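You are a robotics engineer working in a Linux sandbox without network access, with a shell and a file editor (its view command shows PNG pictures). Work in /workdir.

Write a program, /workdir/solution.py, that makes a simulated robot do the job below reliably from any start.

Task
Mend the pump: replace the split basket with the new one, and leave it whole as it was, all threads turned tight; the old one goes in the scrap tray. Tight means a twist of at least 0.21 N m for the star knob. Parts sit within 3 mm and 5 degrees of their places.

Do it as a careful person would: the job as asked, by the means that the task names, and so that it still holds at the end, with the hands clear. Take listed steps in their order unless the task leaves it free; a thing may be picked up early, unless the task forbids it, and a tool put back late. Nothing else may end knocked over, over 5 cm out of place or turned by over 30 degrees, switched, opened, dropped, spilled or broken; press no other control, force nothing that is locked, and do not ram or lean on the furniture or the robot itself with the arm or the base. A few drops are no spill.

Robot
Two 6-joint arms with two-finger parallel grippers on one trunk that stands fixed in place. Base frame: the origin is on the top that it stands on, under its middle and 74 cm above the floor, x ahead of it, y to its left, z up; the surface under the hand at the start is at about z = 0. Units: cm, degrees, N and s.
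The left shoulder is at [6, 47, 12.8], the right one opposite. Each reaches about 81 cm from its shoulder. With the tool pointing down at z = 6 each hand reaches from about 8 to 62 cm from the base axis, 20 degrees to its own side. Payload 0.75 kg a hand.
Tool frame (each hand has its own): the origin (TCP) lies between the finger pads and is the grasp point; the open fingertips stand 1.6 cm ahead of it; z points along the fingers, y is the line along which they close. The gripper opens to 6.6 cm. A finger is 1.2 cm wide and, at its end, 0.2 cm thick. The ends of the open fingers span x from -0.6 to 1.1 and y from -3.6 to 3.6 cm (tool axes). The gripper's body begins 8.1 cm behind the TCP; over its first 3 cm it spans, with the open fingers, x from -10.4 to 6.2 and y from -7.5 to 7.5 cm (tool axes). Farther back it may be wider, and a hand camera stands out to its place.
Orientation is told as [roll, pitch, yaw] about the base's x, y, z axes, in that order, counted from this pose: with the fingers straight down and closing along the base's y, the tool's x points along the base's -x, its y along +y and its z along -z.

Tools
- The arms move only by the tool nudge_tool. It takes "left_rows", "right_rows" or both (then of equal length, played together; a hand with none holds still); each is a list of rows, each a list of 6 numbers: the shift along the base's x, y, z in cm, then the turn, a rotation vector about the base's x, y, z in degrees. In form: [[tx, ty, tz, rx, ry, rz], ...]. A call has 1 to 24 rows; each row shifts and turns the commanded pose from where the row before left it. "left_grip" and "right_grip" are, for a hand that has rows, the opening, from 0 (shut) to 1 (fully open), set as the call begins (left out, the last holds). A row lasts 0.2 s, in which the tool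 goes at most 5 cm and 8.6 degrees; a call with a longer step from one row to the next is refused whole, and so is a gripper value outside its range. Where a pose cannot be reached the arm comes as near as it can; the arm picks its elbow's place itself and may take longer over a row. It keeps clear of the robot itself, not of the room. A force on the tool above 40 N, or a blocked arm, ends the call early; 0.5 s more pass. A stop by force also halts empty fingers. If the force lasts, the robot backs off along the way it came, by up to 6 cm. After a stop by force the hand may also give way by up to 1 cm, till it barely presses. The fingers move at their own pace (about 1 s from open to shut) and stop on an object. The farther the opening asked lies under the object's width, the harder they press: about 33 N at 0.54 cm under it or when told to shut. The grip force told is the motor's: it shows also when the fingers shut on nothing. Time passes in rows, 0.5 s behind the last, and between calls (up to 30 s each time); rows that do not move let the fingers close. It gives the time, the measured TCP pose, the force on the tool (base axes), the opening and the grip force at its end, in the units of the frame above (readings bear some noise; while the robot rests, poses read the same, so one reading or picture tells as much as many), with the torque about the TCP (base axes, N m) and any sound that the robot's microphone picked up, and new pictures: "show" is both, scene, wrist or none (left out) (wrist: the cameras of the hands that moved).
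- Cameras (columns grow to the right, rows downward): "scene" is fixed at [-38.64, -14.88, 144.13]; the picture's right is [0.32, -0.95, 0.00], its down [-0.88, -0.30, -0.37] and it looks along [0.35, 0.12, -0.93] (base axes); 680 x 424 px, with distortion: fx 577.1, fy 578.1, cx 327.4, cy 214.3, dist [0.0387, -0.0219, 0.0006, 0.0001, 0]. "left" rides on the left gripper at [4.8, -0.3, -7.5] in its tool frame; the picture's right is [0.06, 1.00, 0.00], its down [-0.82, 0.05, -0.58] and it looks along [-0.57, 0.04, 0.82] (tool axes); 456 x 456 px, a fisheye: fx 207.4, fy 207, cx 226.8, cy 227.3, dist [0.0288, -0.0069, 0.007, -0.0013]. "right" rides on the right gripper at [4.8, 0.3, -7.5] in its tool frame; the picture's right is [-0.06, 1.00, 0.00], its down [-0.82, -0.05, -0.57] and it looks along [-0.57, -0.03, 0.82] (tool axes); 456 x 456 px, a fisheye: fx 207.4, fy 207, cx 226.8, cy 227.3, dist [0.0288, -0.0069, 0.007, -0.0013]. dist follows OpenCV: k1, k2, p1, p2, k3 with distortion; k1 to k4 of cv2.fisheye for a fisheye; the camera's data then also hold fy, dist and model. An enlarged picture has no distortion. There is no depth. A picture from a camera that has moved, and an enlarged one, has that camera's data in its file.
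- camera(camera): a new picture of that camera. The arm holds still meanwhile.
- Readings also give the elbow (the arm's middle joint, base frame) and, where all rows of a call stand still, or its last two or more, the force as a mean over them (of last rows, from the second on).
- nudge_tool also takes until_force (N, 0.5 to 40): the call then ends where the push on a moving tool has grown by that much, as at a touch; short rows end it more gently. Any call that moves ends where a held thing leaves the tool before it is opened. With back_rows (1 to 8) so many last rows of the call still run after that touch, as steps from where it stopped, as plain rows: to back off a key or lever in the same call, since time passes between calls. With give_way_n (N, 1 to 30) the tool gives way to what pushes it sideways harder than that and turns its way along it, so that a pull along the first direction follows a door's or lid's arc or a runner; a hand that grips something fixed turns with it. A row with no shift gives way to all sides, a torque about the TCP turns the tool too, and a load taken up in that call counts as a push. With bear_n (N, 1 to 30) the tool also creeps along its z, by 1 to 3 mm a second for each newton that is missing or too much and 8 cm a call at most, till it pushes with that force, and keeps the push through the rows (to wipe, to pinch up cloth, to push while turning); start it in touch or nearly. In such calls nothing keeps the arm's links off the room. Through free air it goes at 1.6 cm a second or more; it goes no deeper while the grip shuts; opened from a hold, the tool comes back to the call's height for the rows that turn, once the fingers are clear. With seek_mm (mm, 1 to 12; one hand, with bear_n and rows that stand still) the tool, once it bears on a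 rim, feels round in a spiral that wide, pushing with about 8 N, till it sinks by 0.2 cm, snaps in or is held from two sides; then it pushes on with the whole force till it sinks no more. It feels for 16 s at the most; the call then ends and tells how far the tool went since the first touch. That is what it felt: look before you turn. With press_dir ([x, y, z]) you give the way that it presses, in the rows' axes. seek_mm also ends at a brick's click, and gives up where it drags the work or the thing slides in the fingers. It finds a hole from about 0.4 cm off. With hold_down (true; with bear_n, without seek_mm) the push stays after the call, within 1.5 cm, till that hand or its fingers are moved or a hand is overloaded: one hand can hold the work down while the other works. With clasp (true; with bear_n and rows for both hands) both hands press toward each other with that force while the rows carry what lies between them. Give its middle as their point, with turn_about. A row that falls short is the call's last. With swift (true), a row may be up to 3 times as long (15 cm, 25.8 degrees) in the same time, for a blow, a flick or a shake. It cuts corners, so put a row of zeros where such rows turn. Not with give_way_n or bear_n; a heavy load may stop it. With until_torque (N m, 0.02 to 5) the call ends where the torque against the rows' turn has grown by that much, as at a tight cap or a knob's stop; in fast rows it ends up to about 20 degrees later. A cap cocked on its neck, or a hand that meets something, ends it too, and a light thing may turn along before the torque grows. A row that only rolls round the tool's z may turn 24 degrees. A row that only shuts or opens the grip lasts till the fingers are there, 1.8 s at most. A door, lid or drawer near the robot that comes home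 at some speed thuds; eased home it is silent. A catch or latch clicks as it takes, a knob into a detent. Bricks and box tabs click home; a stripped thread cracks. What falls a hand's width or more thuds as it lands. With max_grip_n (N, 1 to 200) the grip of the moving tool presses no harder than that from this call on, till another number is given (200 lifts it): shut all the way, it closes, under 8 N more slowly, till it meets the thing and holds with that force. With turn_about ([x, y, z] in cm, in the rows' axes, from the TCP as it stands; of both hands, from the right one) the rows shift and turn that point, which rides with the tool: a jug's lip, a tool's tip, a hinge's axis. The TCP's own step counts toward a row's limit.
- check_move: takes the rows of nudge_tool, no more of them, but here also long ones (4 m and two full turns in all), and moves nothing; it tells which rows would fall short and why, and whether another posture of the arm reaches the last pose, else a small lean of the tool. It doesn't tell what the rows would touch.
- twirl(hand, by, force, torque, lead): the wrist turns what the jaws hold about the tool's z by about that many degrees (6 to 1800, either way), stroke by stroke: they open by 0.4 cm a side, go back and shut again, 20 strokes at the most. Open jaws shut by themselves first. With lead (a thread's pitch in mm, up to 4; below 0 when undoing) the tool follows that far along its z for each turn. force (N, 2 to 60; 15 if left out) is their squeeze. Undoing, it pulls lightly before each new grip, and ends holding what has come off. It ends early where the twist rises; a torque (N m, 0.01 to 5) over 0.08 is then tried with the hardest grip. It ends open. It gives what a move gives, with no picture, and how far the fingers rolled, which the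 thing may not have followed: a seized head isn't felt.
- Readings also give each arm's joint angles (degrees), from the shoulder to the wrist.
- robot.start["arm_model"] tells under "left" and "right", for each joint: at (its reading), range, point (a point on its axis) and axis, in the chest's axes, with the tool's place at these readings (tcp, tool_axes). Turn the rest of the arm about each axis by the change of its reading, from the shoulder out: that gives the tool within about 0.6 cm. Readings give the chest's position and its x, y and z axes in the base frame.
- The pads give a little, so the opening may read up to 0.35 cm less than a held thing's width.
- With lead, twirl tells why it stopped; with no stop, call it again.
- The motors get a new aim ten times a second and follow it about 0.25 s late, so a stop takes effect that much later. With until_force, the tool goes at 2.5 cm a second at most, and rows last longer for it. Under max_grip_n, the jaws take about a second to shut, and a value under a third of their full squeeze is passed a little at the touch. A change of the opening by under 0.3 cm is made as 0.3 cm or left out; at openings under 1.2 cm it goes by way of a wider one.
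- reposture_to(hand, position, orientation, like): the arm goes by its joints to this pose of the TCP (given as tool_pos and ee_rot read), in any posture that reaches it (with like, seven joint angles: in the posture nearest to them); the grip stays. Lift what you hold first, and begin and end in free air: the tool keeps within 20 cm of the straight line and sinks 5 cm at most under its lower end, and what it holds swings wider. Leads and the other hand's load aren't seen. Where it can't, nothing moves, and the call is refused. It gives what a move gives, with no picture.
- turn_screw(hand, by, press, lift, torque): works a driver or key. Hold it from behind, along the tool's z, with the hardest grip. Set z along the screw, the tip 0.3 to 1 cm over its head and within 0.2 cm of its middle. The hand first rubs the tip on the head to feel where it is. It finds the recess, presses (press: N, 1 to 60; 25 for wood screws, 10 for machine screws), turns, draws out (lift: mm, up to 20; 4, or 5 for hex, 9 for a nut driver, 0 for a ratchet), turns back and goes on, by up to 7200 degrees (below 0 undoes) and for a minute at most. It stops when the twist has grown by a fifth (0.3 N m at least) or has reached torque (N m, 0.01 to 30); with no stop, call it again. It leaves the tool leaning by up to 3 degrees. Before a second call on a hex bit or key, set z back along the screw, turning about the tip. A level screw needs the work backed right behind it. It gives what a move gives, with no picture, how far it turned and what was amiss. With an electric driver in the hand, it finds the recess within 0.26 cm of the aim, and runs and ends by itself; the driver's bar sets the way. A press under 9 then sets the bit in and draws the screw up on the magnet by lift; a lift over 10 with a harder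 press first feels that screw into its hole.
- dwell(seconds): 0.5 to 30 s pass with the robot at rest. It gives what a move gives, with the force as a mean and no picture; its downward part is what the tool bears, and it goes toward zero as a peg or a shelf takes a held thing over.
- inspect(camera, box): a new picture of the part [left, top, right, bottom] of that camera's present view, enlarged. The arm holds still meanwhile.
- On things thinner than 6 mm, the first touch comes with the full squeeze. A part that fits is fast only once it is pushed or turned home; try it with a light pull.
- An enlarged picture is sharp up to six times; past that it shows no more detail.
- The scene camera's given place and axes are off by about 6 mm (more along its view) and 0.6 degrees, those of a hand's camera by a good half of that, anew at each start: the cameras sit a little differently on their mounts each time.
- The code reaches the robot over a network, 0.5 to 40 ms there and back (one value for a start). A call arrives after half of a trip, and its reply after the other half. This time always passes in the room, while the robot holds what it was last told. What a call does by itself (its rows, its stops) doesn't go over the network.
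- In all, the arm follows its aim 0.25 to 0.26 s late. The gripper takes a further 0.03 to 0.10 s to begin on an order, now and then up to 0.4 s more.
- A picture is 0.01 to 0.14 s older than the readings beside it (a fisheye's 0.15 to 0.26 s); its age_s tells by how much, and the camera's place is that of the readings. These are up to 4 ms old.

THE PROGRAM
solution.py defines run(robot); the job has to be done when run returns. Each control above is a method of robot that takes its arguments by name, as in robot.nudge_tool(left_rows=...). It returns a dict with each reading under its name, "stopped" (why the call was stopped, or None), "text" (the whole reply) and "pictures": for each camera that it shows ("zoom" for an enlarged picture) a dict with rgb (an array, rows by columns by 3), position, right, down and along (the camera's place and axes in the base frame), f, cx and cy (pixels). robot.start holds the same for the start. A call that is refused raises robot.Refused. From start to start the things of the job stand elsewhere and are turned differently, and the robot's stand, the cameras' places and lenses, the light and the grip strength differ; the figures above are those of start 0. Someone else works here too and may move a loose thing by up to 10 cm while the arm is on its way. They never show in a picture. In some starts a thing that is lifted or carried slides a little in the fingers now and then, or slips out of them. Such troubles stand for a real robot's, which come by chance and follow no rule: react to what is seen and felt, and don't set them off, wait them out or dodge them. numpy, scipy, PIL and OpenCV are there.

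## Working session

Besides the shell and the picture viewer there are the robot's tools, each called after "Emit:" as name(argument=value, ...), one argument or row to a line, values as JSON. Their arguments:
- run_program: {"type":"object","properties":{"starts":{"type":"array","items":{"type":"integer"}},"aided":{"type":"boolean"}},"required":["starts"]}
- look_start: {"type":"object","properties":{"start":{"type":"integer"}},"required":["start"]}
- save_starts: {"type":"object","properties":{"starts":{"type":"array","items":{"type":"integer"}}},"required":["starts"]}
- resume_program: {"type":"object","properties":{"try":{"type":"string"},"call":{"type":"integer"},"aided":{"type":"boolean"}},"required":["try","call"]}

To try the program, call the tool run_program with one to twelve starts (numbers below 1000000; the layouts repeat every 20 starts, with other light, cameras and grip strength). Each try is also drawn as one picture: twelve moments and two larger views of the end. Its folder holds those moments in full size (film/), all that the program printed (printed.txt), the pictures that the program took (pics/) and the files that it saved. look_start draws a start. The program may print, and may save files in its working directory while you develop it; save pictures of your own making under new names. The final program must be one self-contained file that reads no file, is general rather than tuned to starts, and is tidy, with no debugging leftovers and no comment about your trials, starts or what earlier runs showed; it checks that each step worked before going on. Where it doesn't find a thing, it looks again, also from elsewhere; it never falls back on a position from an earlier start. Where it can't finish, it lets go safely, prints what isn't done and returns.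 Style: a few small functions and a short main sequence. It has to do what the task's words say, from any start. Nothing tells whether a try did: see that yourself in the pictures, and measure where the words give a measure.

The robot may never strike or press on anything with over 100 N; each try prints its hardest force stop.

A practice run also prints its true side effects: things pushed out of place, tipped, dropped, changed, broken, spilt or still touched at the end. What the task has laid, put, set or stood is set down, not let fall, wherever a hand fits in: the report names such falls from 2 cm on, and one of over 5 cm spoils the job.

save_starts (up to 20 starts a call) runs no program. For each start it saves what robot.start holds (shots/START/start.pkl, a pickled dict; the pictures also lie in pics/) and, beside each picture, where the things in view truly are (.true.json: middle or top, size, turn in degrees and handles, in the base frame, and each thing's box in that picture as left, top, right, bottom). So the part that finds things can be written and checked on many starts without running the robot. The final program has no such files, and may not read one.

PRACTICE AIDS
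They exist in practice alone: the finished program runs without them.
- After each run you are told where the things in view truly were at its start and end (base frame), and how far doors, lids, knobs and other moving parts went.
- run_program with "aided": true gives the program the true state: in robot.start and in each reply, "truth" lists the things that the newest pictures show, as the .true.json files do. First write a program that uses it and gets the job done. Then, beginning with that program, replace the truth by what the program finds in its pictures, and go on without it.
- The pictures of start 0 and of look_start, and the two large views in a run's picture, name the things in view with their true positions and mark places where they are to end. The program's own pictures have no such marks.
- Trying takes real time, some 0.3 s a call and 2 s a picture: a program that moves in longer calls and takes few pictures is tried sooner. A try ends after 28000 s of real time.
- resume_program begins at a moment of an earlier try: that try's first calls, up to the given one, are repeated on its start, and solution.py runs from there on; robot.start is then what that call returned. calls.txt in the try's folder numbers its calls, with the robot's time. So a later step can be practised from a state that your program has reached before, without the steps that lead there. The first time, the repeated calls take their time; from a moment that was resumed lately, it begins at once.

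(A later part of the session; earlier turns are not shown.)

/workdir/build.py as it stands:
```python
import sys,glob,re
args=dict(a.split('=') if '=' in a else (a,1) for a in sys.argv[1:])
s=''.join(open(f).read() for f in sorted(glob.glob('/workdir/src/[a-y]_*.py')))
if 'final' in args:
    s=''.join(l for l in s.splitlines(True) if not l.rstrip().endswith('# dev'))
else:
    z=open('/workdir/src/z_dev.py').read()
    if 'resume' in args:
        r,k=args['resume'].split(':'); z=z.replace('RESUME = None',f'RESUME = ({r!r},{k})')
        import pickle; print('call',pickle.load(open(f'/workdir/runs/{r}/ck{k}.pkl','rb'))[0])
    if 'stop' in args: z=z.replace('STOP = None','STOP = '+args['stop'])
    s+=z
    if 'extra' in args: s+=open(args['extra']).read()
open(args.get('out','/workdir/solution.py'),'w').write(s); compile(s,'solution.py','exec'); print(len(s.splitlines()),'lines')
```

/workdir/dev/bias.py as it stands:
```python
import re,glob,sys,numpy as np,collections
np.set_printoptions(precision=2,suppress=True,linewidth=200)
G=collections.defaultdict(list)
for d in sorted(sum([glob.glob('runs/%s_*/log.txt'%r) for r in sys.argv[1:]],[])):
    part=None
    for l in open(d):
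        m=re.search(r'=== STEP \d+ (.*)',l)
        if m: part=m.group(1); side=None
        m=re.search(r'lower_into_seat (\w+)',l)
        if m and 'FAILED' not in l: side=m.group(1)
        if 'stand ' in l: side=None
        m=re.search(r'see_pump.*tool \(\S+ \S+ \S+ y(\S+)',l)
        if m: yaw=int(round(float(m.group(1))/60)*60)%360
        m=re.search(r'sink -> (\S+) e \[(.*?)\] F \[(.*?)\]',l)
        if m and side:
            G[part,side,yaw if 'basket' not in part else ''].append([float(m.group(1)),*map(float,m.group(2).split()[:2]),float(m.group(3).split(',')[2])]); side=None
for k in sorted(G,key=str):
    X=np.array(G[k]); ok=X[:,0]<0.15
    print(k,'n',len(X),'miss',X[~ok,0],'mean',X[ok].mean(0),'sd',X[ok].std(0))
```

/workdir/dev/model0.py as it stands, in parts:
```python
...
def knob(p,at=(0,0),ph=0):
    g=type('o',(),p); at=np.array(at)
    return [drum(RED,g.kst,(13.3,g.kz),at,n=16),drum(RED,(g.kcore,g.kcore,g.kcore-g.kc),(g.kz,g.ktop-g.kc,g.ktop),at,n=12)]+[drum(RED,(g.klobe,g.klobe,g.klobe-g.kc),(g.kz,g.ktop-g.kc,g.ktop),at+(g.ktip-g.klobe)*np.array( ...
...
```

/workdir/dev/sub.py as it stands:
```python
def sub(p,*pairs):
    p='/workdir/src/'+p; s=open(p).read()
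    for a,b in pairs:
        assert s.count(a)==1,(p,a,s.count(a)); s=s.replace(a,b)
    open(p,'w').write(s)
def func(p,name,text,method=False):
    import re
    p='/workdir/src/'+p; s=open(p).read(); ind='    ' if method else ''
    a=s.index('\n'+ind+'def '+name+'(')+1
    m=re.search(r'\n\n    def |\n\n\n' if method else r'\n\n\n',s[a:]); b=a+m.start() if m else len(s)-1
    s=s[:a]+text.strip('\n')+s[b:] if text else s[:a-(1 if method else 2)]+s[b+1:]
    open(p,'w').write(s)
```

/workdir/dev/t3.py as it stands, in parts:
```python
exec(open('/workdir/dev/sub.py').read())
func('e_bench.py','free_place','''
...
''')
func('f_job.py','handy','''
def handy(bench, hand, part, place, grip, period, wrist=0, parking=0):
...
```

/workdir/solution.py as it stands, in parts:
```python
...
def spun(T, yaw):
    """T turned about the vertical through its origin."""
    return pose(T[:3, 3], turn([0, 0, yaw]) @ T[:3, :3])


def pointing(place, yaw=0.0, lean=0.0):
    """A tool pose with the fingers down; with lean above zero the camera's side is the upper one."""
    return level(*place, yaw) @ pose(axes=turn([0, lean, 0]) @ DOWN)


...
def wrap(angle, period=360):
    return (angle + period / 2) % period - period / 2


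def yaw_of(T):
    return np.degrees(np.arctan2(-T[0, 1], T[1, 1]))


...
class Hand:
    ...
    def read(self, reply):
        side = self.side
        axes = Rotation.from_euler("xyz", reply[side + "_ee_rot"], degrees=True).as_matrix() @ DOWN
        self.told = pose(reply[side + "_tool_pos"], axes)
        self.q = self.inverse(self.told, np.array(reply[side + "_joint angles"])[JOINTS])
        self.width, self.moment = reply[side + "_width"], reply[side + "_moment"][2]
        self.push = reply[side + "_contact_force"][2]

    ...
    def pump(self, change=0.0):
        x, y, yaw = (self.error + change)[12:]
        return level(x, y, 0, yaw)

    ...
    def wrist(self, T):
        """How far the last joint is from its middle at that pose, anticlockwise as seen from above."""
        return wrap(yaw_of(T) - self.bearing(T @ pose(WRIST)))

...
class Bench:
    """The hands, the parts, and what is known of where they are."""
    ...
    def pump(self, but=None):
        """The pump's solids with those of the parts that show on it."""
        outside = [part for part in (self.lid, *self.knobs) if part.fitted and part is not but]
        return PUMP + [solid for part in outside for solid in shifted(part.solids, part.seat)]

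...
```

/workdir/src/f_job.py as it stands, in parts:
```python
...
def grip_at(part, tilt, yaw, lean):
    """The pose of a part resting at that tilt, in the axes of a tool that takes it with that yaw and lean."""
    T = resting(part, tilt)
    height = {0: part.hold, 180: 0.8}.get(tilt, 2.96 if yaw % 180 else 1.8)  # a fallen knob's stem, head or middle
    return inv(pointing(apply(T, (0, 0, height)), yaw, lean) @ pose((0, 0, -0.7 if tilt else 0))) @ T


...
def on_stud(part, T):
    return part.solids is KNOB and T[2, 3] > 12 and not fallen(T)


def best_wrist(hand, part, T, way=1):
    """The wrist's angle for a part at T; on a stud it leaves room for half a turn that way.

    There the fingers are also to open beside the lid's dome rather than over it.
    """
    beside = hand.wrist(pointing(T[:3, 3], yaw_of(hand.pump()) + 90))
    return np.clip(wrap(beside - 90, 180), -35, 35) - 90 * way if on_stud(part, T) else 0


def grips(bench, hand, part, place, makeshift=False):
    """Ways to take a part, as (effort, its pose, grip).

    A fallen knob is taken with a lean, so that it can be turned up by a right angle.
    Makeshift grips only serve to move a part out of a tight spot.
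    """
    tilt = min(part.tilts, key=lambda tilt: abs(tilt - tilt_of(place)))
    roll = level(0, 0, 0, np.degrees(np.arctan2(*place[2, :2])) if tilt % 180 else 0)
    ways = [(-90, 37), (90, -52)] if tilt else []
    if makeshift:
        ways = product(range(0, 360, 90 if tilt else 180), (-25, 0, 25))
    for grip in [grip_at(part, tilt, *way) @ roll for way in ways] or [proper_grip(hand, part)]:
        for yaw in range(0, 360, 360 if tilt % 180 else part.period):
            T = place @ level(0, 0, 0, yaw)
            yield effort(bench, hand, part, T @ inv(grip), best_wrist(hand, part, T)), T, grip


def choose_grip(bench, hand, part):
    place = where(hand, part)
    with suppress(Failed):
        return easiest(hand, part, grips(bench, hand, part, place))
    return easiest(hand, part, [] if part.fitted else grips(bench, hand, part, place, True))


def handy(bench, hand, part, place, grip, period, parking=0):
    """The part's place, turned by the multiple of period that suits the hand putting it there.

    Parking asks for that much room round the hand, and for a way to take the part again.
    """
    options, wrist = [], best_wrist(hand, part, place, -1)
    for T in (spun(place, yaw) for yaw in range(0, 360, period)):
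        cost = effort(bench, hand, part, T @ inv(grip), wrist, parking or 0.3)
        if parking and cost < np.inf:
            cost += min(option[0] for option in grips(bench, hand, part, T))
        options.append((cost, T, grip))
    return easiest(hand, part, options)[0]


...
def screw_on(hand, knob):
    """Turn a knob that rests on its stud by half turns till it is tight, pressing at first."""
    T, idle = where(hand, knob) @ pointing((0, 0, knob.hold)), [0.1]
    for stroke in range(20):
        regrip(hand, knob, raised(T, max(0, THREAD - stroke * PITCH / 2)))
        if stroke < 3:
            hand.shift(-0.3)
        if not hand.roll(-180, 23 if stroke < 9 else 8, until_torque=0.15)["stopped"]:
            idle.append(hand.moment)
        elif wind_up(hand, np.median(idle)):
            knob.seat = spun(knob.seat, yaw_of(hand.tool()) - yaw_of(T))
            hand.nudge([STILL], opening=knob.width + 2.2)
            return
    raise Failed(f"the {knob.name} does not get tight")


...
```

View /workdir/pics/m.png

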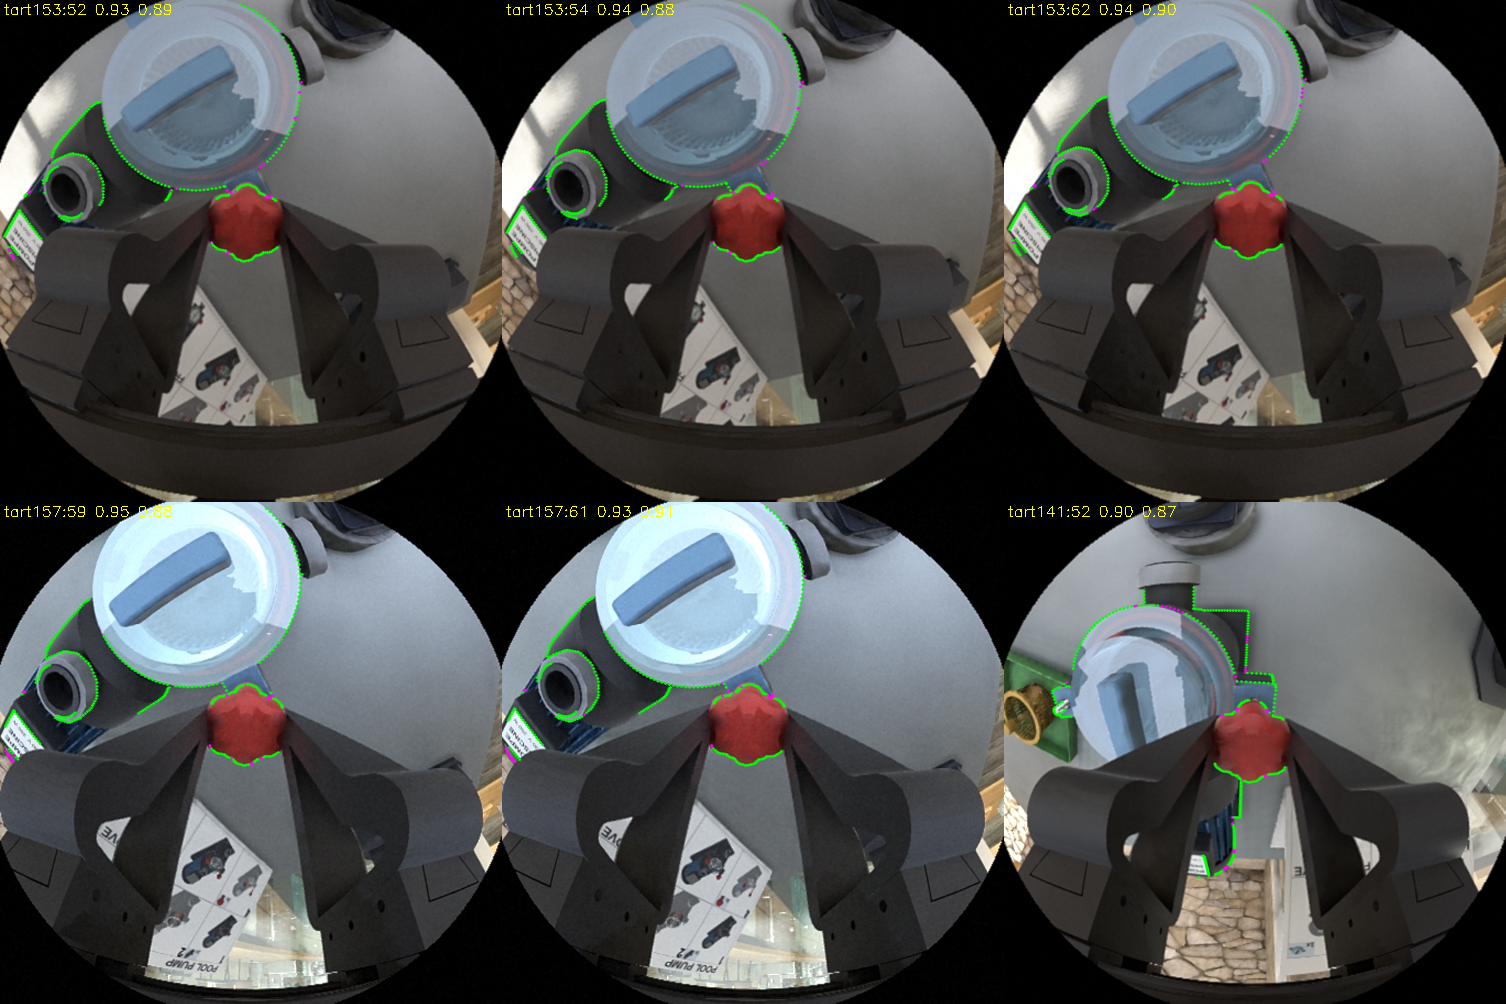

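```bash
cd /workdir; python3 - <<'E'
exec(open('dev/sub.py').read())
func('f_job.py','best_wrist','''
def stroke_start(hand, T, way, yaw=90):
    """The wrist's angle over T that leaves room for half a turn that way and comes nearest to a yaw on the pump.

    At a yaw of 90 the fingers open beside the lid's dome; at 0 the camera has the best view of a stud.
    """
    wanted = hand.wrist(pointing(T[:3, 3], yaw_of(hand.pump()) + yaw))
    return np.clip(wrap(wanted - 90, 180), -35, 35) - 90 * way
''')
sub('f_job.py',
('''    for grip in [grip_at(part, tilt, *way)''','''    wrist = stroke_start(hand, place, 1) if on_stud(part, place) else 0
    for grip in [grip_at(part, tilt, *way)'''),
('best_wrist(hand, part, T)), T, grip','wrist), T, grip'),
('options, wrist = [], best_wrist(hand, part, place, -1)','options, wrist = [], stroke_start(hand, place, -1, yaw=0) if on_stud(part, place) else 0'),
('''    for stroke in range(20):
''','''    T = spun(T, knob.period * round((stroke_start(hand, T, -1) - hand.wrist(T)) / knob.period))
    for stroke in range(20):
'''))
E
python3 build.py; python3 - <<'E'
import importlib.util as u,pickle,sys,numpy as np
s=u.spec_from_file_location('s','/workdir/solution.py'); m=u.module_from_spec(s); sys.modules['s']=m; s.loader.exec_module(m)
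class R:
    start=pickle.load(open('/workdir/shots/0/start.pkl','rb'))
    def check_move(s,**k): return {"every row is in reach":1}
b=m.Bench(R())
for x in (16,26):
  for y in (-6,9):
    for h,k in [*zip(b.hands,b.knobs),*zip(b.hands,b.knobs[::-1])]:
        h.error[12:]=x,y,0
        try:
            T,g=m.choose_grip(b,h,k); a=T@np.linalg.inv(g)
            c=m.handy(b,h,k,h.pump()@k.seat,g,60)@np.linalg.inv(g)
        except m.Failed as e: print(x,y,e); continue
        T=m.spun(c,60*round((m.stroke_start(h,c,-1)-h.wrist(c))/60))
        print(x,y,h.side,k.name[:5],'take yaw %.0f wrist %.0f | fit yaw %.0f wrist %.0f | strokes yaw %.0f wrist %.0f'%(m.yaw_of(a),h.wrist(a),m.yaw_of(c),h.wrist(c),m.yaw_of(T),h.wrist(T)))
E
sed -n '/^def regrip/,/^def transfer/p' src/f_job.py
```

```text
1290 lines
16 -6 left left  take yaw -120 wrist -42 | fit yaw -0 wrist 78 | strokes yaw 60 wrist 138
16 -6 right right take yaw -60 wrist -134 | fit yaw 180 wrist 106 | strokes yaw 120 wrist 46
16 -6 left right take yaw -120 wrist -39 | fit yaw -0 wrist 81 | strokes yaw 60 wrist 141
16 -6 right left  take yaw -60 wrist -138 | fit yaw 180 wrist 102 | strokes yaw 120 wrist 42
16 9 left left  take yaw -120 wrist -48 | fit yaw -0 wrist 72 | strokes yaw 60 wrist 132
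16 9 right right take yaw -60 wrist -139 | fit yaw 180 wrist 101 | strokes yaw 120 wrist 41
16 9 left right take yaw -120 wrist -43 | fit yaw -0 wrist 77 | strokes yaw 60 wrist 137
16 9 right left  take yaw -60 wrist -141 | fit yaw 180 wrist 99 | strokes yaw 120 wrist 39
26 -6 left left  take yaw -120 wrist -53 | fit yaw -0 wrist 67 | strokes yaw 60 wrist 127
26 -6 right right take yaw -60 wrist -120 | fit yaw 180 wrist 120 | strokes yaw 120 wrist 60
26 -6 left right take yaw -120 wrist -48 | fit yaw -0 wrist 72 | strokes yaw 60 wrist 132
26 -6 right left  take yaw -60 wrist -127 | fit yaw 180 wrist 113 | strokes yaw 120 wrist 53
26 9 left left  take yaw -120 wrist -63 | fit yaw -0 wrist 57 | strokes yaw 60 wrist 117
26 9 right right take yaw -60 wrist -128 | fit yaw 180 wrist 112 | strokes yaw 120 wrist 52
26 9 left right take yaw -120 wrist -54 | fit yaw -0 wrist 66 | strokes yaw 60 wrist 126
26 9 right left  take yaw -60 wrist -132 | fit yaw 180 wrist 108 | strokes yaw 120 wrist 48
def regrip(hand, knob, T):
    """Open, turn the hand back to T or as near to it as the knob's lobes allow, and grip again."""
    back = hand.wrist(T) - hand.wrist(hand.tool())
    odd = wrap(back, knob.period)
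    hand.nudge([STILL], opening=knob.width + 1.8)
    hand.move(raised(spun(T, -back), 0.8))  # clear of the lid
    if hand.roll(back - odd, until_torque=0.6)["stopped"]:
        raise Failed(f"the fingers caught on something beside the {knob.name}")
    hand.settle(spun(T, -odd), 0.15)
    close_on(hand, knob)


def unscrew(hand, knob, T):
    """Undo a gripped knob by half turns, till it follows a light pull."""
    for stroke in range(1, 20):
        hand.roll(180)
        if hand.shift(0.5) > 0.28:
            return
        regrip(hand, knob, raised(T, stroke * PITCH / 2))
    raise Failed(f"the {knob.name} does not come off")


def wind_up(hand, idle):
    """Turn on in small steps; True when the twist has come to TIGHT."""
    for _ in range(10):
        hand.roll(-4)
        if hand.moment > idle + TIGHT:
            return True
    return False


def screw_on(hand, knob):
    """Turn a knob that rests on its stud by half turns till it is tight, pressing at first."""
    T, idle = where(hand, knob) @ pointing((0, 0, knob.hold)), [0.1]
    T = spun(T, knob.period * round((stroke_start(hand, T, -1) - hand.wrist(T)) / knob.period))
    for stroke in range(20):
        regrip(hand, knob, raised(T, max(0, THREAD - stroke * PITCH / 2)))
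        if stroke < 3:
            hand.shift(-0.3)
        if not hand.roll(-180, 23 if stroke < 9 else 8, until_torque=0.15)["stopped"]:
            idle.append(hand.moment)
        elif wind_up(hand, np.median(idle)):
            knob.seat = spun(knob.seat, yaw_of(hand.tool()) - yaw_of(T))
            hand.nudge([STILL], opening=knob.width + 2.2)
            return
    raise Failed(f"the {knob.name} does not get tight")


# ---------------------------------------------------------------- the job

def transfer(bench, hand, part, put):
```

Emit:
run_program(
  starts=[164,165,166,167,168,169,170,171,172,173,174,175],
  aided=true,
)

```text
start 164: the program ran to its end; ended at 1126 s after 925 calls; force stops 0; side effects: none; picture: runs/045_start164/film.png
truly, at the start (base frame, cm): new basket middle [29.7, 30.3, 4.0], turned 27.0 degrees; strainer lid middle [26.0, 4.0, 14.4], turned -90.0 degrees; star knob middle [26.0, 10.8, 15.1], turned -90.0 degrees; star knob middle [26.0, -2.8, 15.1], turned -90.0 degrees; poolpump scrap top [39.5, -26.5, 0.4], turned -94.0 degrees; pool pump middle [36.4, 4.0, 7.3], turned -90.0 degrees; pool pump leaflet middle [52.2, 38.8, 13.3], turned -75.0 degrees; scrap tray middle [39.5, -26.5, 1.4], turned -94.0 degrees
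truly, at the end (base frame, cm): strainer lid middle [26.0, 4.0, 14.4], turned -90.0 degrees; star knob middle [26.0, 10.8, 15.1], turned 13.0 degrees; star knob middle [26.0, -2.8, 15.1], turned 136.0 degrees; split basket middle [39.8, -26.3, 4.4], turned -135.0 degrees; poolpump scrap top [39.5, -26.5, 0.4], turned -94.0 degrees; scrap tray middle [39.5, -26.5, 1.4], turned -94.0 degrees; pool pump leaflet middle [52.2, 38.8, 13.3], turned -75.0 degrees
Trouble: the right star knob does not go into its seat.
Trouble: the right star knob does not sit right.
The pump is mended.
t 1126 cpu 32 calls 925 pics 66

start 165: the program ran to its end; ended at 858 s after 695 calls; force stops 0; side effects: none; picture: runs/045_start165/film.png
truly, at the start (base frame, cm): new basket middle [9.6, 12.2, 4.0], turned -49.0 degrees; strainer lid middle [26.0, -6.0, 14.4], turned -90.0 degrees; star knob middle [26.0, 0.8, 15.1], turned -90.0 degrees; star knob middle [26.0, -12.8, 15.1], turned -90.0 degrees; poolpump scrap top [30.5, -38.0, 0.4], turned -74.0 degrees; pool pump middle [36.4, -6.0, 7.3], turned -90.0 degrees; garden sliding door middle [51.7, 71.3, 39.4], slid to 125.0 (shut 0.0, open 125.0); scrap tray middle [30.5, -38.0, 1.4], turned -74.0 degrees; pool pump leaflet middle [56.9, 27.7, 13.3], turned -92.0 degrees
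truly, at the end (base frame, cm): strainer lid middle [26.0, -6.1, 14.4], turned -90.0 degrees; star knob middle [26.0, 0.8, 15.1], turned 75.0 degrees; star knob middle [26.0, -12.8, 15.1], turned 141.0 degrees; split basket middle [31.2, -38.1, 4.4], turned -135.0 degrees; poolpump scrap top [30.5, -38.0, 0.4], turned -74.0 degrees; scrap tray middle [30.5, -38.0, 1.4], turned -74.0 degrees; pool pump leaflet middle [56.9, 27.7, 13.3], turned -92.0 degrees; pool pump middle [36.4, -6.0, 7.3], turned -90.0 degrees; garden sliding door middle [51.7, 71.3, 39.4], slid to 125.0 (shut 0.0, open 125.0)
truly, parts that move: garden sliding door slides from 0 (shut) to 1250 (open) mm: 1250 at the start, 1250 to 1250 on the way, 1250 at the end
The pump is mended.
t 858 cpu 30 calls 695 pics 60

start 166: the program ran to its end; ended at 870 s after 716 calls; force stops 0; side effects: none; picture: runs/045_start166/film.png
truly, at the start (base frame, cm): new basket middle [5.0, 11.5, 4.0], turned 180.0 degrees; strainer lid middle [21.0, -1.0, 14.4], turned -90.0 degrees; star knob middle [21.0, 5.8, 15.1], turned -90.0 degrees; star knob middle [21.0, -7.8, 15.1], turned -90.0 degrees; poolpump scrap top [25.5, -24.5, 0.4], turned -93.0 degrees; pool pump leaflet middle [42.7, 33.3, 13.3], turned -93.0 degrees; garden sliding door middle [46.7, 76.3, 39.4], slid to 125.0 (shut 0.0, open 125.0); scrap tray middle [25.5, -24.5, 1.4], turned -93.0 degrees; pool pump middle [31.4, -1.0, 7.3], turned -90.0 degrees
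truly, at the end (base frame, cm): strainer lid middle [20.9, -0.9, 14.4], turned -90.0 degrees; star knob middle [21.0, 5.8, 15.1], turned -169.0 degrees; star knob middle [21.0, -7.8, 15.1], turned -58.0 degrees; split basket middle [25.5, -24.2, 4.4], turned -121.0 degrees; poolpump scrap top [25.5, -24.5, 0.4], turned -93.0 degrees; pool pump leaflet middle [42.7, 33.3, 13.3], turned -93.0 degrees; scrap tray middle [25.5, -24.5, 1.4], turned -93.0 degrees; garden sliding door middle [46.7, 76.3, 39.4], slid to 125.0 (shut 0.0, open 125.0)
truly, parts that move: garden sliding door slides from 0 (shut) to 1250 (open) mm: 1250 at the start, 1250 to 1250 on the way, 1250 at the end
Trouble: the right star knob does not go into its seat.
Trouble: the right star knob does not go into its seat.
The pump is mended.
t 870 cpu 31 calls 716 pics 63

start 167: the program ran to its end; ended at 842 s after 694 calls; force stops 0; side effects: none; picture: runs/045_start167/film.png
truly, at the start (base frame, cm): new basket middle [12.8, 26.2, 4.0], turned 132.0 degrees; strainer lid middle [16.0, 4.0, 14.4], turned -90.0 degrees; star knob middle [16.0, 10.8, 15.1], turned -90.0 degrees; star knob middle [16.0, -2.8, 15.1], turned -90.0 degrees; poolpump scrap top [28.9, -28.5, 0.4], turned -100.0 degrees; pool pump middle [26.4, 4.0, 7.3], turned -90.0 degrees; pool pump leaflet middle [39.7, 36.2, 13.3], turned -78.0 degrees; scrap tray middle [28.9, -28.5, 1.4], turned -100.0 degrees
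truly, at the end (base frame, cm): strainer lid middle [16.1, 4.0, 14.4], turned -90.0 degrees; star knob middle [16.0, 10.8, 15.1], turned 13.0 degrees; star knob middle [16.0, -2.8, 15.1], turned 135.0 degrees; split basket middle [29.2, -28.3, 4.4], turned -139.0 degrees; poolpump scrap top [28.9, -28.5, 0.4], turned -100.0 degrees; pool pump leaflet middle [39.7, 36.2, 13.3], turned -78.0 degrees; scrap tray middle [28.9, -28.5, 1.4], turned -100.0 degrees; pool pump middle [26.4, 4.0, 7.3], turned -90.0 degrees
The pump is mended.
t 842 cpu 31 calls 694 pics 60

start 168: the program ran to its end; ended at 916 s after 720 calls; force stops 0; side effects: none; picture: runs/045_start168/film.png
truly, at the start (base frame, cm): new basket middle [27.8, 17.1, 4.0], turned 2.0 degrees; strainer lid middle [21.0, -6.0, 14.4], turned -90.0 degrees; star knob middle [21.0, 0.8, 15.1], turned -90.0 degrees; star knob middle [21.0, -12.8, 15.1], turned -90.0 degrees; poolpump scrap top [33.6, -27.5, 0.4], turned -112.0 degrees; garden sliding door middle [46.7, 71.3, 39.4], slid to 125.0 (shut 0.0, open 125.0); pool pump middle [31.4, -6.0, 7.3], turned -90.0 degrees; scrap tray middle [33.6, -27.5, 1.4], turned -112.0 degrees; pool pump leaflet middle [52.7, 26.4, 13.3], turned -87.0 degrees
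truly, at the end (base frame, cm): strainer lid middle [20.9, -6.0, 14.4], turned -90.0 degrees; star knob middle [21.0, 0.8, 15.1], turned 0.0 degrees; star knob middle [21.0, -12.8, 15.1], turned 138.0 degrees; split basket middle [34.0, -27.2, 4.4], turned -136.0 degrees; poolpump scrap top [33.6, -27.5, 0.4], turned -112.0 degrees; scrap tray middle [33.6, -27.5, 1.4], turned -112.0 degrees; pool pump leaflet middle [52.7, 26.4, 13.3], turned -87.0 degrees; garden sliding door middle [46.7, 71.3, 39.4], slid to 125.0 (shut 0.0, open 125.0); pool pump middle [31.4, -6.0, 7.3], turned -90.0 degrees
truly, parts that move: garden sliding door slides from 0 (shut) to 1250 (open) mm: 1250 at the start, 1250 to 1250 on the way, 1250 at the end
Trouble: the right star knob does not go into its seat.
The pump is mended.
t 916 cpu 31 calls 720 pics 61

start 169: the program ran to its end; ended at 874 s after 705 calls; force stops 0; side effects: none; picture: runs/045_start169/film.png
truly, at the start (base frame, cm): new basket middle [27.0, 36.4, 4.0], turned -112.0 degrees; strainer lid middle [26.0, 9.0, 14.4], turned -90.0 degrees; star knob middle [26.0, 15.8, 15.1], turned -90.0 degrees; star knob middle [26.0, 2.2, 15.1], turned -90.0 degrees; poolpump scrap top [15.9, -12.1, 0.4], turned -104.0 degrees; pool pump middle [36.4, 9.0, 7.3], turned -90.0 degrees; pool pump leaflet middle [54.9, 41.7, 13.3], turned -88.0 degrees
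truly, at the end (base frame, cm): strainer lid middle [26.0, 9.1, 14.4], turned -90.0 degrees; star knob middle [26.0, 15.8, 15.1], turned -45.0 degrees; star knob middle [26.0, 2.2, 15.1], turned 1.0 degrees; split basket middle [16.0, -12.1, 4.4], turned -90.0 degrees; poolpump scrap top [15.9, -12.1, 0.4], turned -104.0 degrees; pool pump leaflet middle [54.9, 41.7, 13.3], turned -88.0 degrees; scrap tray middle [15.9, -12.1, 1.4], turned -104.0 degrees; pool pump middle [36.4, 9.0, 7.3], turned -90.0 degrees
Trouble: the new basket does not go into its seat.
The pump is mended.
t 874 cpu 32 calls 705 pics 65

start 170: the program ran to its end; ended at 856 s after 688 calls; force stops 0; side effects: none; picture: runs/045_start170/film.png
truly, at the start (base frame, cm): new basket middle [20.4, 20.5, 4.0], turned 70.0 degrees; strainer lid middle [26.0, 4.0, 14.4], turned -90.0 degrees; star knob middle [26.0, 10.8, 15.1], turned -90.0 degrees; star knob middle [26.0, -2.8, 15.1], turned -90.0 degrees; poolpump scrap top [15.1, -17.1, 0.4], turned -92.0 degrees; pool pump middle [36.4, 4.0, 7.3], turned -90.0 degrees; scrap tray middle [15.1, -17.1, 1.4], turned -92.0 degrees
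truly, at the end (base frame, cm): strainer lid middle [26.1, 4.0, 14.4], turned -90.0 degrees; star knob middle [26.0, 10.8, 15.1], turned 16.0 degrees; star knob middle [26.0, -2.8, 15.1], turned -56.0 degrees; split basket middle [15.3, -17.3, 4.4], turned -92.0 degrees; poolpump scrap top [15.1, -17.1, 0.4], turned -92.0 degrees; pool pump leaflet middle [56.1, 39.1, 13.3], turned -81.0 degrees; scrap tray middle [15.1, -17.1, 1.4], turned -92.0 degrees
The pump is mended.
t 856 cpu 29 calls 688 pics 59

start 171: the program ran to its end; ended at 851 s after 664 calls; force stops 0; side effects: none; picture: runs/045_start171/film.png
truly, at the start (base frame, cm): new basket middle [27.9, 24.0, 4.0], turned -49.0 degrees; strainer lid middle [21.0, -1.0, 14.4], turned -90.0 degrees; star knob middle [21.0, 5.8, 15.1], turned -90.0 degrees; star knob middle [21.0, -7.8, 15.1], turned -90.0 degrees; poolpump scrap top [24.3, -26.0, 0.4], turned -121.0 degrees; pool pump middle [31.4, -1.0, 7.3], turned -90.0 degrees; scrap tray middle [24.3, -26.0, 1.4], turned -121.0 degrees; pool pump leaflet middle [48.4, 33.1, 13.3], turned -91.0 degrees
truly, at the end (base frame, cm): strainer lid middle [20.9, -1.0, 14.4], turned -90.0 degrees; star knob middle [21.0, 5.8, 15.1], turned 9.0 degrees; star knob middle [21.0, -7.8, 15.1], turned 139.0 degrees; split basket middle [24.3, -25.8, 4.4], turned -121.0 degrees; poolpump scrap top [24.3, -26.0, 0.4], turned -121.0 degrees; scrap tray middle [24.3, -26.0, 1.4], turned -121.0 degrees; pool pump leaflet middle [48.4, 33.1, 13.3], turned -91.0 degrees; garden sliding door middle [46.7, 76.3, 39.4], slid to 125.0 (shut 0.0, open 125.0)
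truly, parts that move: garden sliding door slides from 0 (shut) to 1250 (open) mm: 1250 at the start, 1250 to 1250 on the way, 1250 at the end
The pump is mended.
t 851 cpu 29 calls 664 pics 59

start 172: the program ran to its end; ended at 977 s after 725 calls; force stops 0; side effects: none; picture: runs/045_start172/film.png
truly, at the start (base frame, cm): new basket middle [22.1, 31.5, 4.0], turned 135.0 degrees; strainer lid middle [26.0, 9.0, 14.4], turned -90.0 degrees; star knob middle [26.0, 15.8, 15.1], turned -90.0 degrees; star knob middle [26.0, 2.2, 15.1], turned -90.0 degrees; poolpump scrap top [16.1, -13.3, 0.4], turned -104.0 degrees; pool pump middle [36.4, 9.0, 7.3], turned -90.0 degrees; pool pump leaflet middle [53.9, 42.7, 13.3], turned -97.0 degrees
truly, at the end (base frame, cm): strainer lid middle [25.9, 8.3, 14.4], turned -89.0 degrees; star knob middle [25.7, 15.0, 15.1], turned -166.0 degrees; star knob middle [26.1, 1.4, 15.1], turned 125.0 degrees; split basket middle [16.3, -13.3, 4.4], turned -90.0 degrees; poolpump scrap top [16.1, -13.3, 0.4], turned -104.0 degrees; pool pump leaflet middle [53.9, 42.7, 13.3], turned -97.0 degrees; scrap tray middle [16.1, -13.3, 1.4], turned -104.0 degrees; pool pump middle [36.3, 8.5, 7.3], turned -88.0 degrees
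Trouble: the left hand was stopped in row 7 (left hand): the held thing left the tool; the commanded pose is now the measured one.
Trouble: the pump was not where it had been.
Trouble: the pump was not where it had been.
The pump is mended.
t 977 cpu 54 calls 725 pics 65

start 173: the program ran to its end; ended at 858 s after 670 calls; force stops 0; side effects: none; picture: runs/045_start173/film.png
truly, at the start (base frame, cm): new basket middle [12.7, 21.6, 4.0], turned -178.0 degrees; strainer lid middle [16.0, 4.0, 14.4], turned -90.0 degrees; star knob middle [16.0, 10.8, 15.1], turned -90.0 degrees; star knob middle [16.0, -2.8, 15.1], turned -90.0 degrees; poolpump scrap top [21.8, -27.5, 0.4], turned -77.0 degrees; pool pump middle [26.4, 4.0, 7.3], turned -90.0 degrees; pool pump leaflet middle [43.6, 40.1, 13.3], turned -97.0 degrees; scrap tray middle [21.8, -27.5, 1.4], turned -77.0 degrees
truly, at the end (base frame, cm): strainer lid middle [16.0, 4.0, 14.4], turned -90.0 degrees; star knob middle [16.0, 10.8, 15.1], turned 15.0 degrees; star knob middle [16.0, -2.8, 15.1], turned 136.0 degrees; split basket middle [21.8, -27.0, 4.4], turned -106.0 degrees; poolpump scrap top [21.8, -27.5, 0.4], turned -77.0 degrees; pool pump leaflet middle [43.6, 40.1, 13.3], turned -97.0 degrees; scrap tray middle [21.8, -27.5, 1.4], turned -77.0 degrees; pool pump middle [26.4, 4.0, 7.3], turned -90.0 degrees
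The pump is mended.
t 858 cpu 30 calls 670 pics 59

start 174: the program ran to its end; ended at 827 s after 647 calls; force stops 0; side effects: none; picture: runs/045_start174/film.png
truly, at the start (base frame, cm): new basket middle [16.7, 25.0, 4.0], turned -103.0 degrees; strainer lid middle [21.0, 4.0, 14.4], turned -90.0 degrees; star knob middle [21.0, 10.8, 15.1], turned -90.0 degrees; star knob middle [21.0, -2.8, 15.1], turned -90.0 degrees; poolpump scrap top [21.7, -19.5, 0.4], turned -116.0 degrees; pool pump middle [31.4, 4.0, 7.3], turned -90.0 degrees; pool pump leaflet middle [43.8, 36.5, 13.3], turned -108.0 degrees; scrap tray middle [21.7, -19.5, 1.4], turned -116.0 degrees
truly, at the end (base frame, cm): strainer lid middle [21.0, 4.0, 14.4], turned -90.0 degrees; star knob middle [21.0, 10.8, 15.1], turned 15.0 degrees; star knob middle [21.0, -2.8, 15.1], turned 135.0 degrees; split basket middle [21.8, -19.4, 4.4], turned -104.0 degrees; poolpump scrap top [21.7, -19.5, 0.4], turned -116.0 degrees; pool pump leaflet middle [43.8, 36.5, 13.3], turned -108.0 degrees; scrap tray middle [21.7, -19.5, 1.4], turned -116.0 degrees; pool pump middle [31.4, 4.0, 7.3], turned -90.0 degrees
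The pump is mended.
t 827 cpu 28 calls 647 pics 59

start 175: the program ran to its end; ended at 857 s after 686 calls; force stops 0; side effects: none; picture: runs/045_start175/film.png
truly, at the start (base frame, cm): new basket middle [9.0, 20.2, 4.0], turned 83.0 degrees; strainer lid middle [16.0, 4.0, 14.4], turned -90.0 degrees; star knob middle [16.0, 10.8, 15.1], turned -90.0 degrees; star knob middle [16.0, -2.8, 15.1], turned -90.0 degrees; poolpump scrap top [9.4, -20.4, 0.4], turned -86.0 degrees; pool pump middle [26.4, 4.0, 7.3], turned -90.0 degrees; pool pump leaflet middle [41.8, 38.9, 13.3], turned -73.0 degrees
truly, at the end (base frame, cm): strainer lid middle [16.0, 4.0, 14.4], turned -90.0 degrees; star knob middle [16.0, 10.8, 15.1], turned 18.0 degrees; star knob middle [16.0, -2.8, 15.1], turned 138.0 degrees; split basket middle [9.6, -20.4, 4.4], turned -75.0 degrees; poolpump scrap top [9.4, -20.4, 0.4], turned -86.0 degrees; pool pump leaflet middle [41.8, 38.9, 13.3], turned -73.0 degrees; scrap tray middle [9.4, -20.4, 1.4], turned -86.0 degrees; pool pump middle [26.4, 4.0, 7.3], turned -90.0 degrees
The pump is mended.
t 857 cpu 34 calls 686 pics 62
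```

```bash
cd /workdir; python3 dev/bias.py 045; awk '/STEP 8/{f=1} f' runs/045_start164/log.txt | grep -v "roll ->\|settle ->\|FAILED [il]" | cut -c1-170 | head -90
```

```text
('fit the left star knob', 'left', 0) n 11 miss [] mean [-0.03  0.02  0.01  5.32] sd [0.08 0.06 0.04 3.17]
('fit the left star knob', 'left', 60) n 1 miss [] mean [0.04 0.01 0.13 3.7 ] sd [0. 0. 0. 0.]
('fit the lid', 'left', 0) n 8 miss [] mean [-0.07  0.01  0.01  2.64] sd [0.05 0.03 0.04 1.89]
('fit the lid', 'right', 0) n 4 miss [] mean [-0.12 -0.03  0.03  3.27] sd [0.06 0.07 0.03 2.25]
('fit the new basket', 'left', '') n 13 miss [0.64] mean [-0.06 -0.01  0.    4.48] sd [0.07 0.04 0.04 2.19]
('fit the right star knob', 'left', 0) n 1 miss [] mean [-0.07  0.04 -0.01  1.5 ] sd [0. 0. 0. 0.]
('fit the right star knob', 'left', 300) n 1 miss [] mean [-0.05  0.01 -0.03  8.6 ] sd [0. 0. 0. 0.]
('fit the right star knob', 'right', 180) n 15 miss [0.48 0.46 0.55 0.53] mean [-0.05 -0.05 -0.01  4.74] sd [0.11 0.05 0.05 2.79]
 566 681.1 === STEP 8 fit the right star knob
 566 681.1 transfer right right star knob
 569 685.8   take right right star knob
 569 685.8     approach right right star knob
 570 685.8       easiest -> (16.02 -20.84 -0.12 y59 t0.0) (0.00 0.00 3.80 y-0 t0.0) tool (16.02 -20.84 3.68 y59 t0.0) q [ 69.  -2. 132.   3.  49.   8.]
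 573 691.0       locate right star knob pic54 1 [0.95] (15.97 -20.87 -0.17 y60 t0.0) tilt 0
 576 693.9     close_on ->  w 2.81 (-9.78 -24.50 3.48 y60 t0.3)
 577 694.8     shift -> 2.89 
 579 697.7     measure right right star knob -> (16.18 -20.42 20.84 y59 t0.8) 0.82 pic55 d [ 0.03 -0.01  0.18  0.03 -0.68 -0.21]
 579 697.7     see_load -> True off [ 0.02 -0.01 -0.18 -0.03 -0.68  0.21]
 579 697.7        TRUE star knob [16.4, -20.2, 22.7] foot 20.9 yaw -150.0 tilt 1
 579 697.7   install right
 579 697.7     lower_into_seat right
 580 697.7       easiest -> (25.97 -3.24 13.30 y179 t0.0) (-0.03 -0.01 3.62 y0 t0.7) tool (25.96 -3.25 16.92 y180 t0.7) q [  66.   25.   66.    2.   87. -115.]
 583 703.4       see_pump -> True q0.91 pic56 tool (0.10 -6.71 21.48 y-180 t0.5)
 583 703.4       measure right right star knob -> (26.07 -3.15 17.89 y180 t0.5) 0.84 pic56 d [-0.    0.    0.04 -0.02 -0.28  0.03]
 583 703.4       see_load -> True off [ 0.04 -0.01 -0.22 -0.   -0.96  0.17]
 583 703.4          TRUE star knob [26.2, -2.7, 19.8] foot 17.9 yaw -30.0 tilt 1
 586 706.1       see_pump -> True q0.88 pic57 tool (-0.16 -6.93 18.53 y-180 t1.3)
 586 706.1       measure right right star knob -> (25.84 -3.35 14.94 y180 t0.3) 0.82 pic57 d [ 0.03 -0.02 -0.01 -0.07 -0.7   0.16]
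 586 706.1       see_load -> True off [ 0.05 -0.02 -0.21  0.07 -1.66  0.01]
 586 706.1          TRUE star knob [26.0, -2.9, 16.8] foot 15.0 yaw -30.0 tilt 1
 591 710.1       shift -> -0.29 
 591 710.1       sink -> 0.48 e [-0.12 -0.06  0.18 -0.5   0.19 -0.07] F [-6.3, -10.4, -4.7]
 591 710.1          TRUE star knob [25.9, -2.8, 16.0] foot 14.1 yaw -30.0 tilt 1
 592 711.4   install right
 592 711.4     lower_into_seat right
 593 711.4       easiest -> (25.97 -3.24 13.30 y179 t0.0) (-0.06 -0.03 3.59 y0 t1.7) tool (25.92 -3.26 16.89 y179 t1.7) q [  66.   24.   67.    1.   86. -115.]
 595 712.9       see_pump -> True q0.93 pic58 tool (0.16 -6.73 21.48 y-180 t1.6)
 595 712.9       measure right right star knob -> (26.17 -3.19 17.92 y179 t0.3) 0.81 pic58 d [-0.01  0.02  0.03  0.04 -0.14 -0.11]
 595 712.9       see_load -> True off [ 0.08 -0.01 -0.23  0.03 -1.8   0.12]
 595 712.9          TRUE star knob [26.3, -2.7, 19.7] foot 17.9 yaw -30.0 tilt 1
 599 716.3       see_pump -> True q0.89 pic59 tool (-0.07 -6.75 18.57 y180 t1.8)
 599 716.3       measure right right star knob -> (25.93 -3.19 14.97 y179 t0.1) 0.82 pic59 d [ 0.02 -0.02 -0.04 -0.02  0.01  0.1 ]
 599 716.3       see_load -> True off [ 0.05 -0.02 -0.2   0.06 -1.8   0.02]
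 599 716.3          TRUE star knob [26.1, -2.7, 16.8] foot 15.0 yaw -30.0 tilt 1
 602 718.8       sink -> 0.08 e [-0.1  -0.05  0.08  0.07  0.   -0.24] F [0.8, 4.9, 3.0]
 602 718.8          TRUE star knob [26.0, -2.8, 15.8] foot 14.0 yaw -30.0 tilt 1
 603 719.9     let_go ->  
 603 719.9        TRUE star knob [26.0, -2.8, 15.7] foot 13.9 yaw -30.0 tilt 0
 603 719.9     screw_on right right star knob
 611 726.8       close_on ->  w 2.81 (0.01 -6.84 18.00 y119 t0.4)
 611 726.8          TRUE star knob [26.0, -2.8, 15.7] foot 13.9 yaw -31.0 tilt 0
 612 727.5       shift -> 0.00 
 618 736.2       close_on ->  w 3.09 (-0.04 -6.73 17.55 y119 t0.6)
 618 736.2          TRUE star knob [26.0, -2.8, 15.7] foot 13.9 yaw 162.0 tilt 0
 619 736.9       shift -> -0.00 
 625 744.6       close_on ->  w 2.81 (-0.01 -6.78 17.48 y118 t0.5)
 625 744.6          TRUE star knob [26.0, -2.8, 15.6] foot 13.8 yaw 29.0 tilt 0
 626 745.3       shift -> -0.00 
 636 755.7       close_on ->  w 3.06 (-0.04 -6.73 17.70 y117 t0.3)
 636 755.7          TRUE star knob [26.0, -2.8, 15.6] foot 13.8 yaw -141.0 tilt 0
 643 765.4       close_on ->  w 3.15 (0.02 -6.83 17.49 y116 t0.3)
 643 765.4          TRUE star knob [26.0, -2.8, 15.5] foot 13.7 yaw 44.0 tilt 0
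 649 773.1       close_on ->  w 3.21 (-0.00 -6.79 17.39 y115 t0.1)
 649 773.1          TRUE star knob [26.0, -2.8, 15.5] foot 13.7 yaw -71.0 tilt 0
 657 782.3       close_on ->  w 3.09 (0.02 -6.83 17.40 y114 t0.1)
 657 782.3          TRUE star knob [26.0, -2.8, 15.5] foot 13.7 yaw 158.0 tilt 0
 663 789.9       close_on ->  w 3.06 (-0.02 -6.73 17.20 y113 t0.3)
 663 789.9          TRUE star knob [26.0, -2.8, 15.4] foot 13.6 yaw -25.0 tilt 0
 671 799.9       close_on ->  w 2.88 (0.12 -7.02 17.30 y111 t0.4)
 671 799.9          TRUE star knob [26.0, -2.8, 15.4] foot 13.5 yaw 147.0 tilt 0
 678 808.3       close_on ->  w 2.85 (0.03 -6.81 17.33 y109 t0.4)
 678 808.3          TRUE star knob [26.0, -2.8, 15.3] foot 13.5 yaw -37.0 tilt 0
 686 820.5       close_on ->  w 3.03 (0.03 -6.80 17.21 y107 t0.2)
 686 820.5          TRUE star knob [26.0, -2.8, 15.3] foot 13.4 yaw 149.0 tilt 0
 693 832.1       close_on ->  w 2.98 (0.03 -6.81 17.12 y106 t0.4)
 693 832.1          TRUE star knob [26.0, -2.8, 15.2] foot 13.4 yaw -35.0 tilt 0
 699 843.1       close_on ->  w 3.13 (0.01 -6.77 17.02 y104 t0.3)
 699 843.1          TRUE star knob [26.0, -2.8, 15.2] foot 13.3 yaw 150.0 tilt 0
 707 855.2       close_on ->  w 3.20 (0.02 -6.86 17.12 y103 t0.3)
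 707 855.2          TRUE star knob [26.0, 10.8, 15.1] foot 13.3 yaw 13.0 tilt 0; star knob [26.0, -2.8, 15.1] foot 13.3 yaw -25.0 tilt 0
 708 856.6       !! stopped stopped in row 3 (right hand): the torque grew by the amount asked; the commanded pose is now the measured one
 711 859.1     shift -> 4.71 
 711 859.1     check_seat right right star knob
 712 859.8       see_pump -> True q0.74 pic60 tool (0.00 -6.78 21.87 y82 t0.7)
 712 859.8       measure right right star knob -> (25.83 -3.35 13.49 y147 t0.8) 0.37 pic60 d [ 0.09  0.14  0.19 -0.79  0.22  4.7 ]
 712 859.8       FAILED check_seat the right star knob does not sit right
 714 861.8   take right right star knob
 714 861.8     approach right right star knob
 715 861.8       easiest -> (25.99 -3.29 13.30 y-37 t0.0) (0.00 0.00 3.80 y-0 t0.0) tool (25.99 -3.29 17.10 y-37 t0.0) q [ 65.  25.  66.   3.  88. 101.]
 718 867.8       see_pump -> True q0.68 pic61 tool (0.16 -6.71 20.30 y-37 t0.9)
 718 867.8       measure right right star knob -> (26.01 -3.37 13.17 y-17 t0.1) 0.86 pic61 d [ 0.09 -0.04 -0.13 -0.11  0.04 20.3 ]
 718 867.8        TRUE star knob [26.0, -2.8, 15.1] foot 13.3 yaw -45.0 tilt 0
 722 872.3     close_on ->  w 2.82 (0.03 -6.81 17.02 y-16 t0.5)
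 722 872.3     unscrew right right star knob (25.97 -3.29 17.10 y-17 t0.0)
 724 875.2       shift -> 0.01 
 730 881.8       close_on ->  w 2.81 (-0.14 -6.74 16.99 y-15 t0.3)
 730 881.8          TRUE star knob [26.0, -2.8, 15.1] foot 13.3 yaw 134.0 tilt 0
 732 884.6       shift -> 0.02 
```

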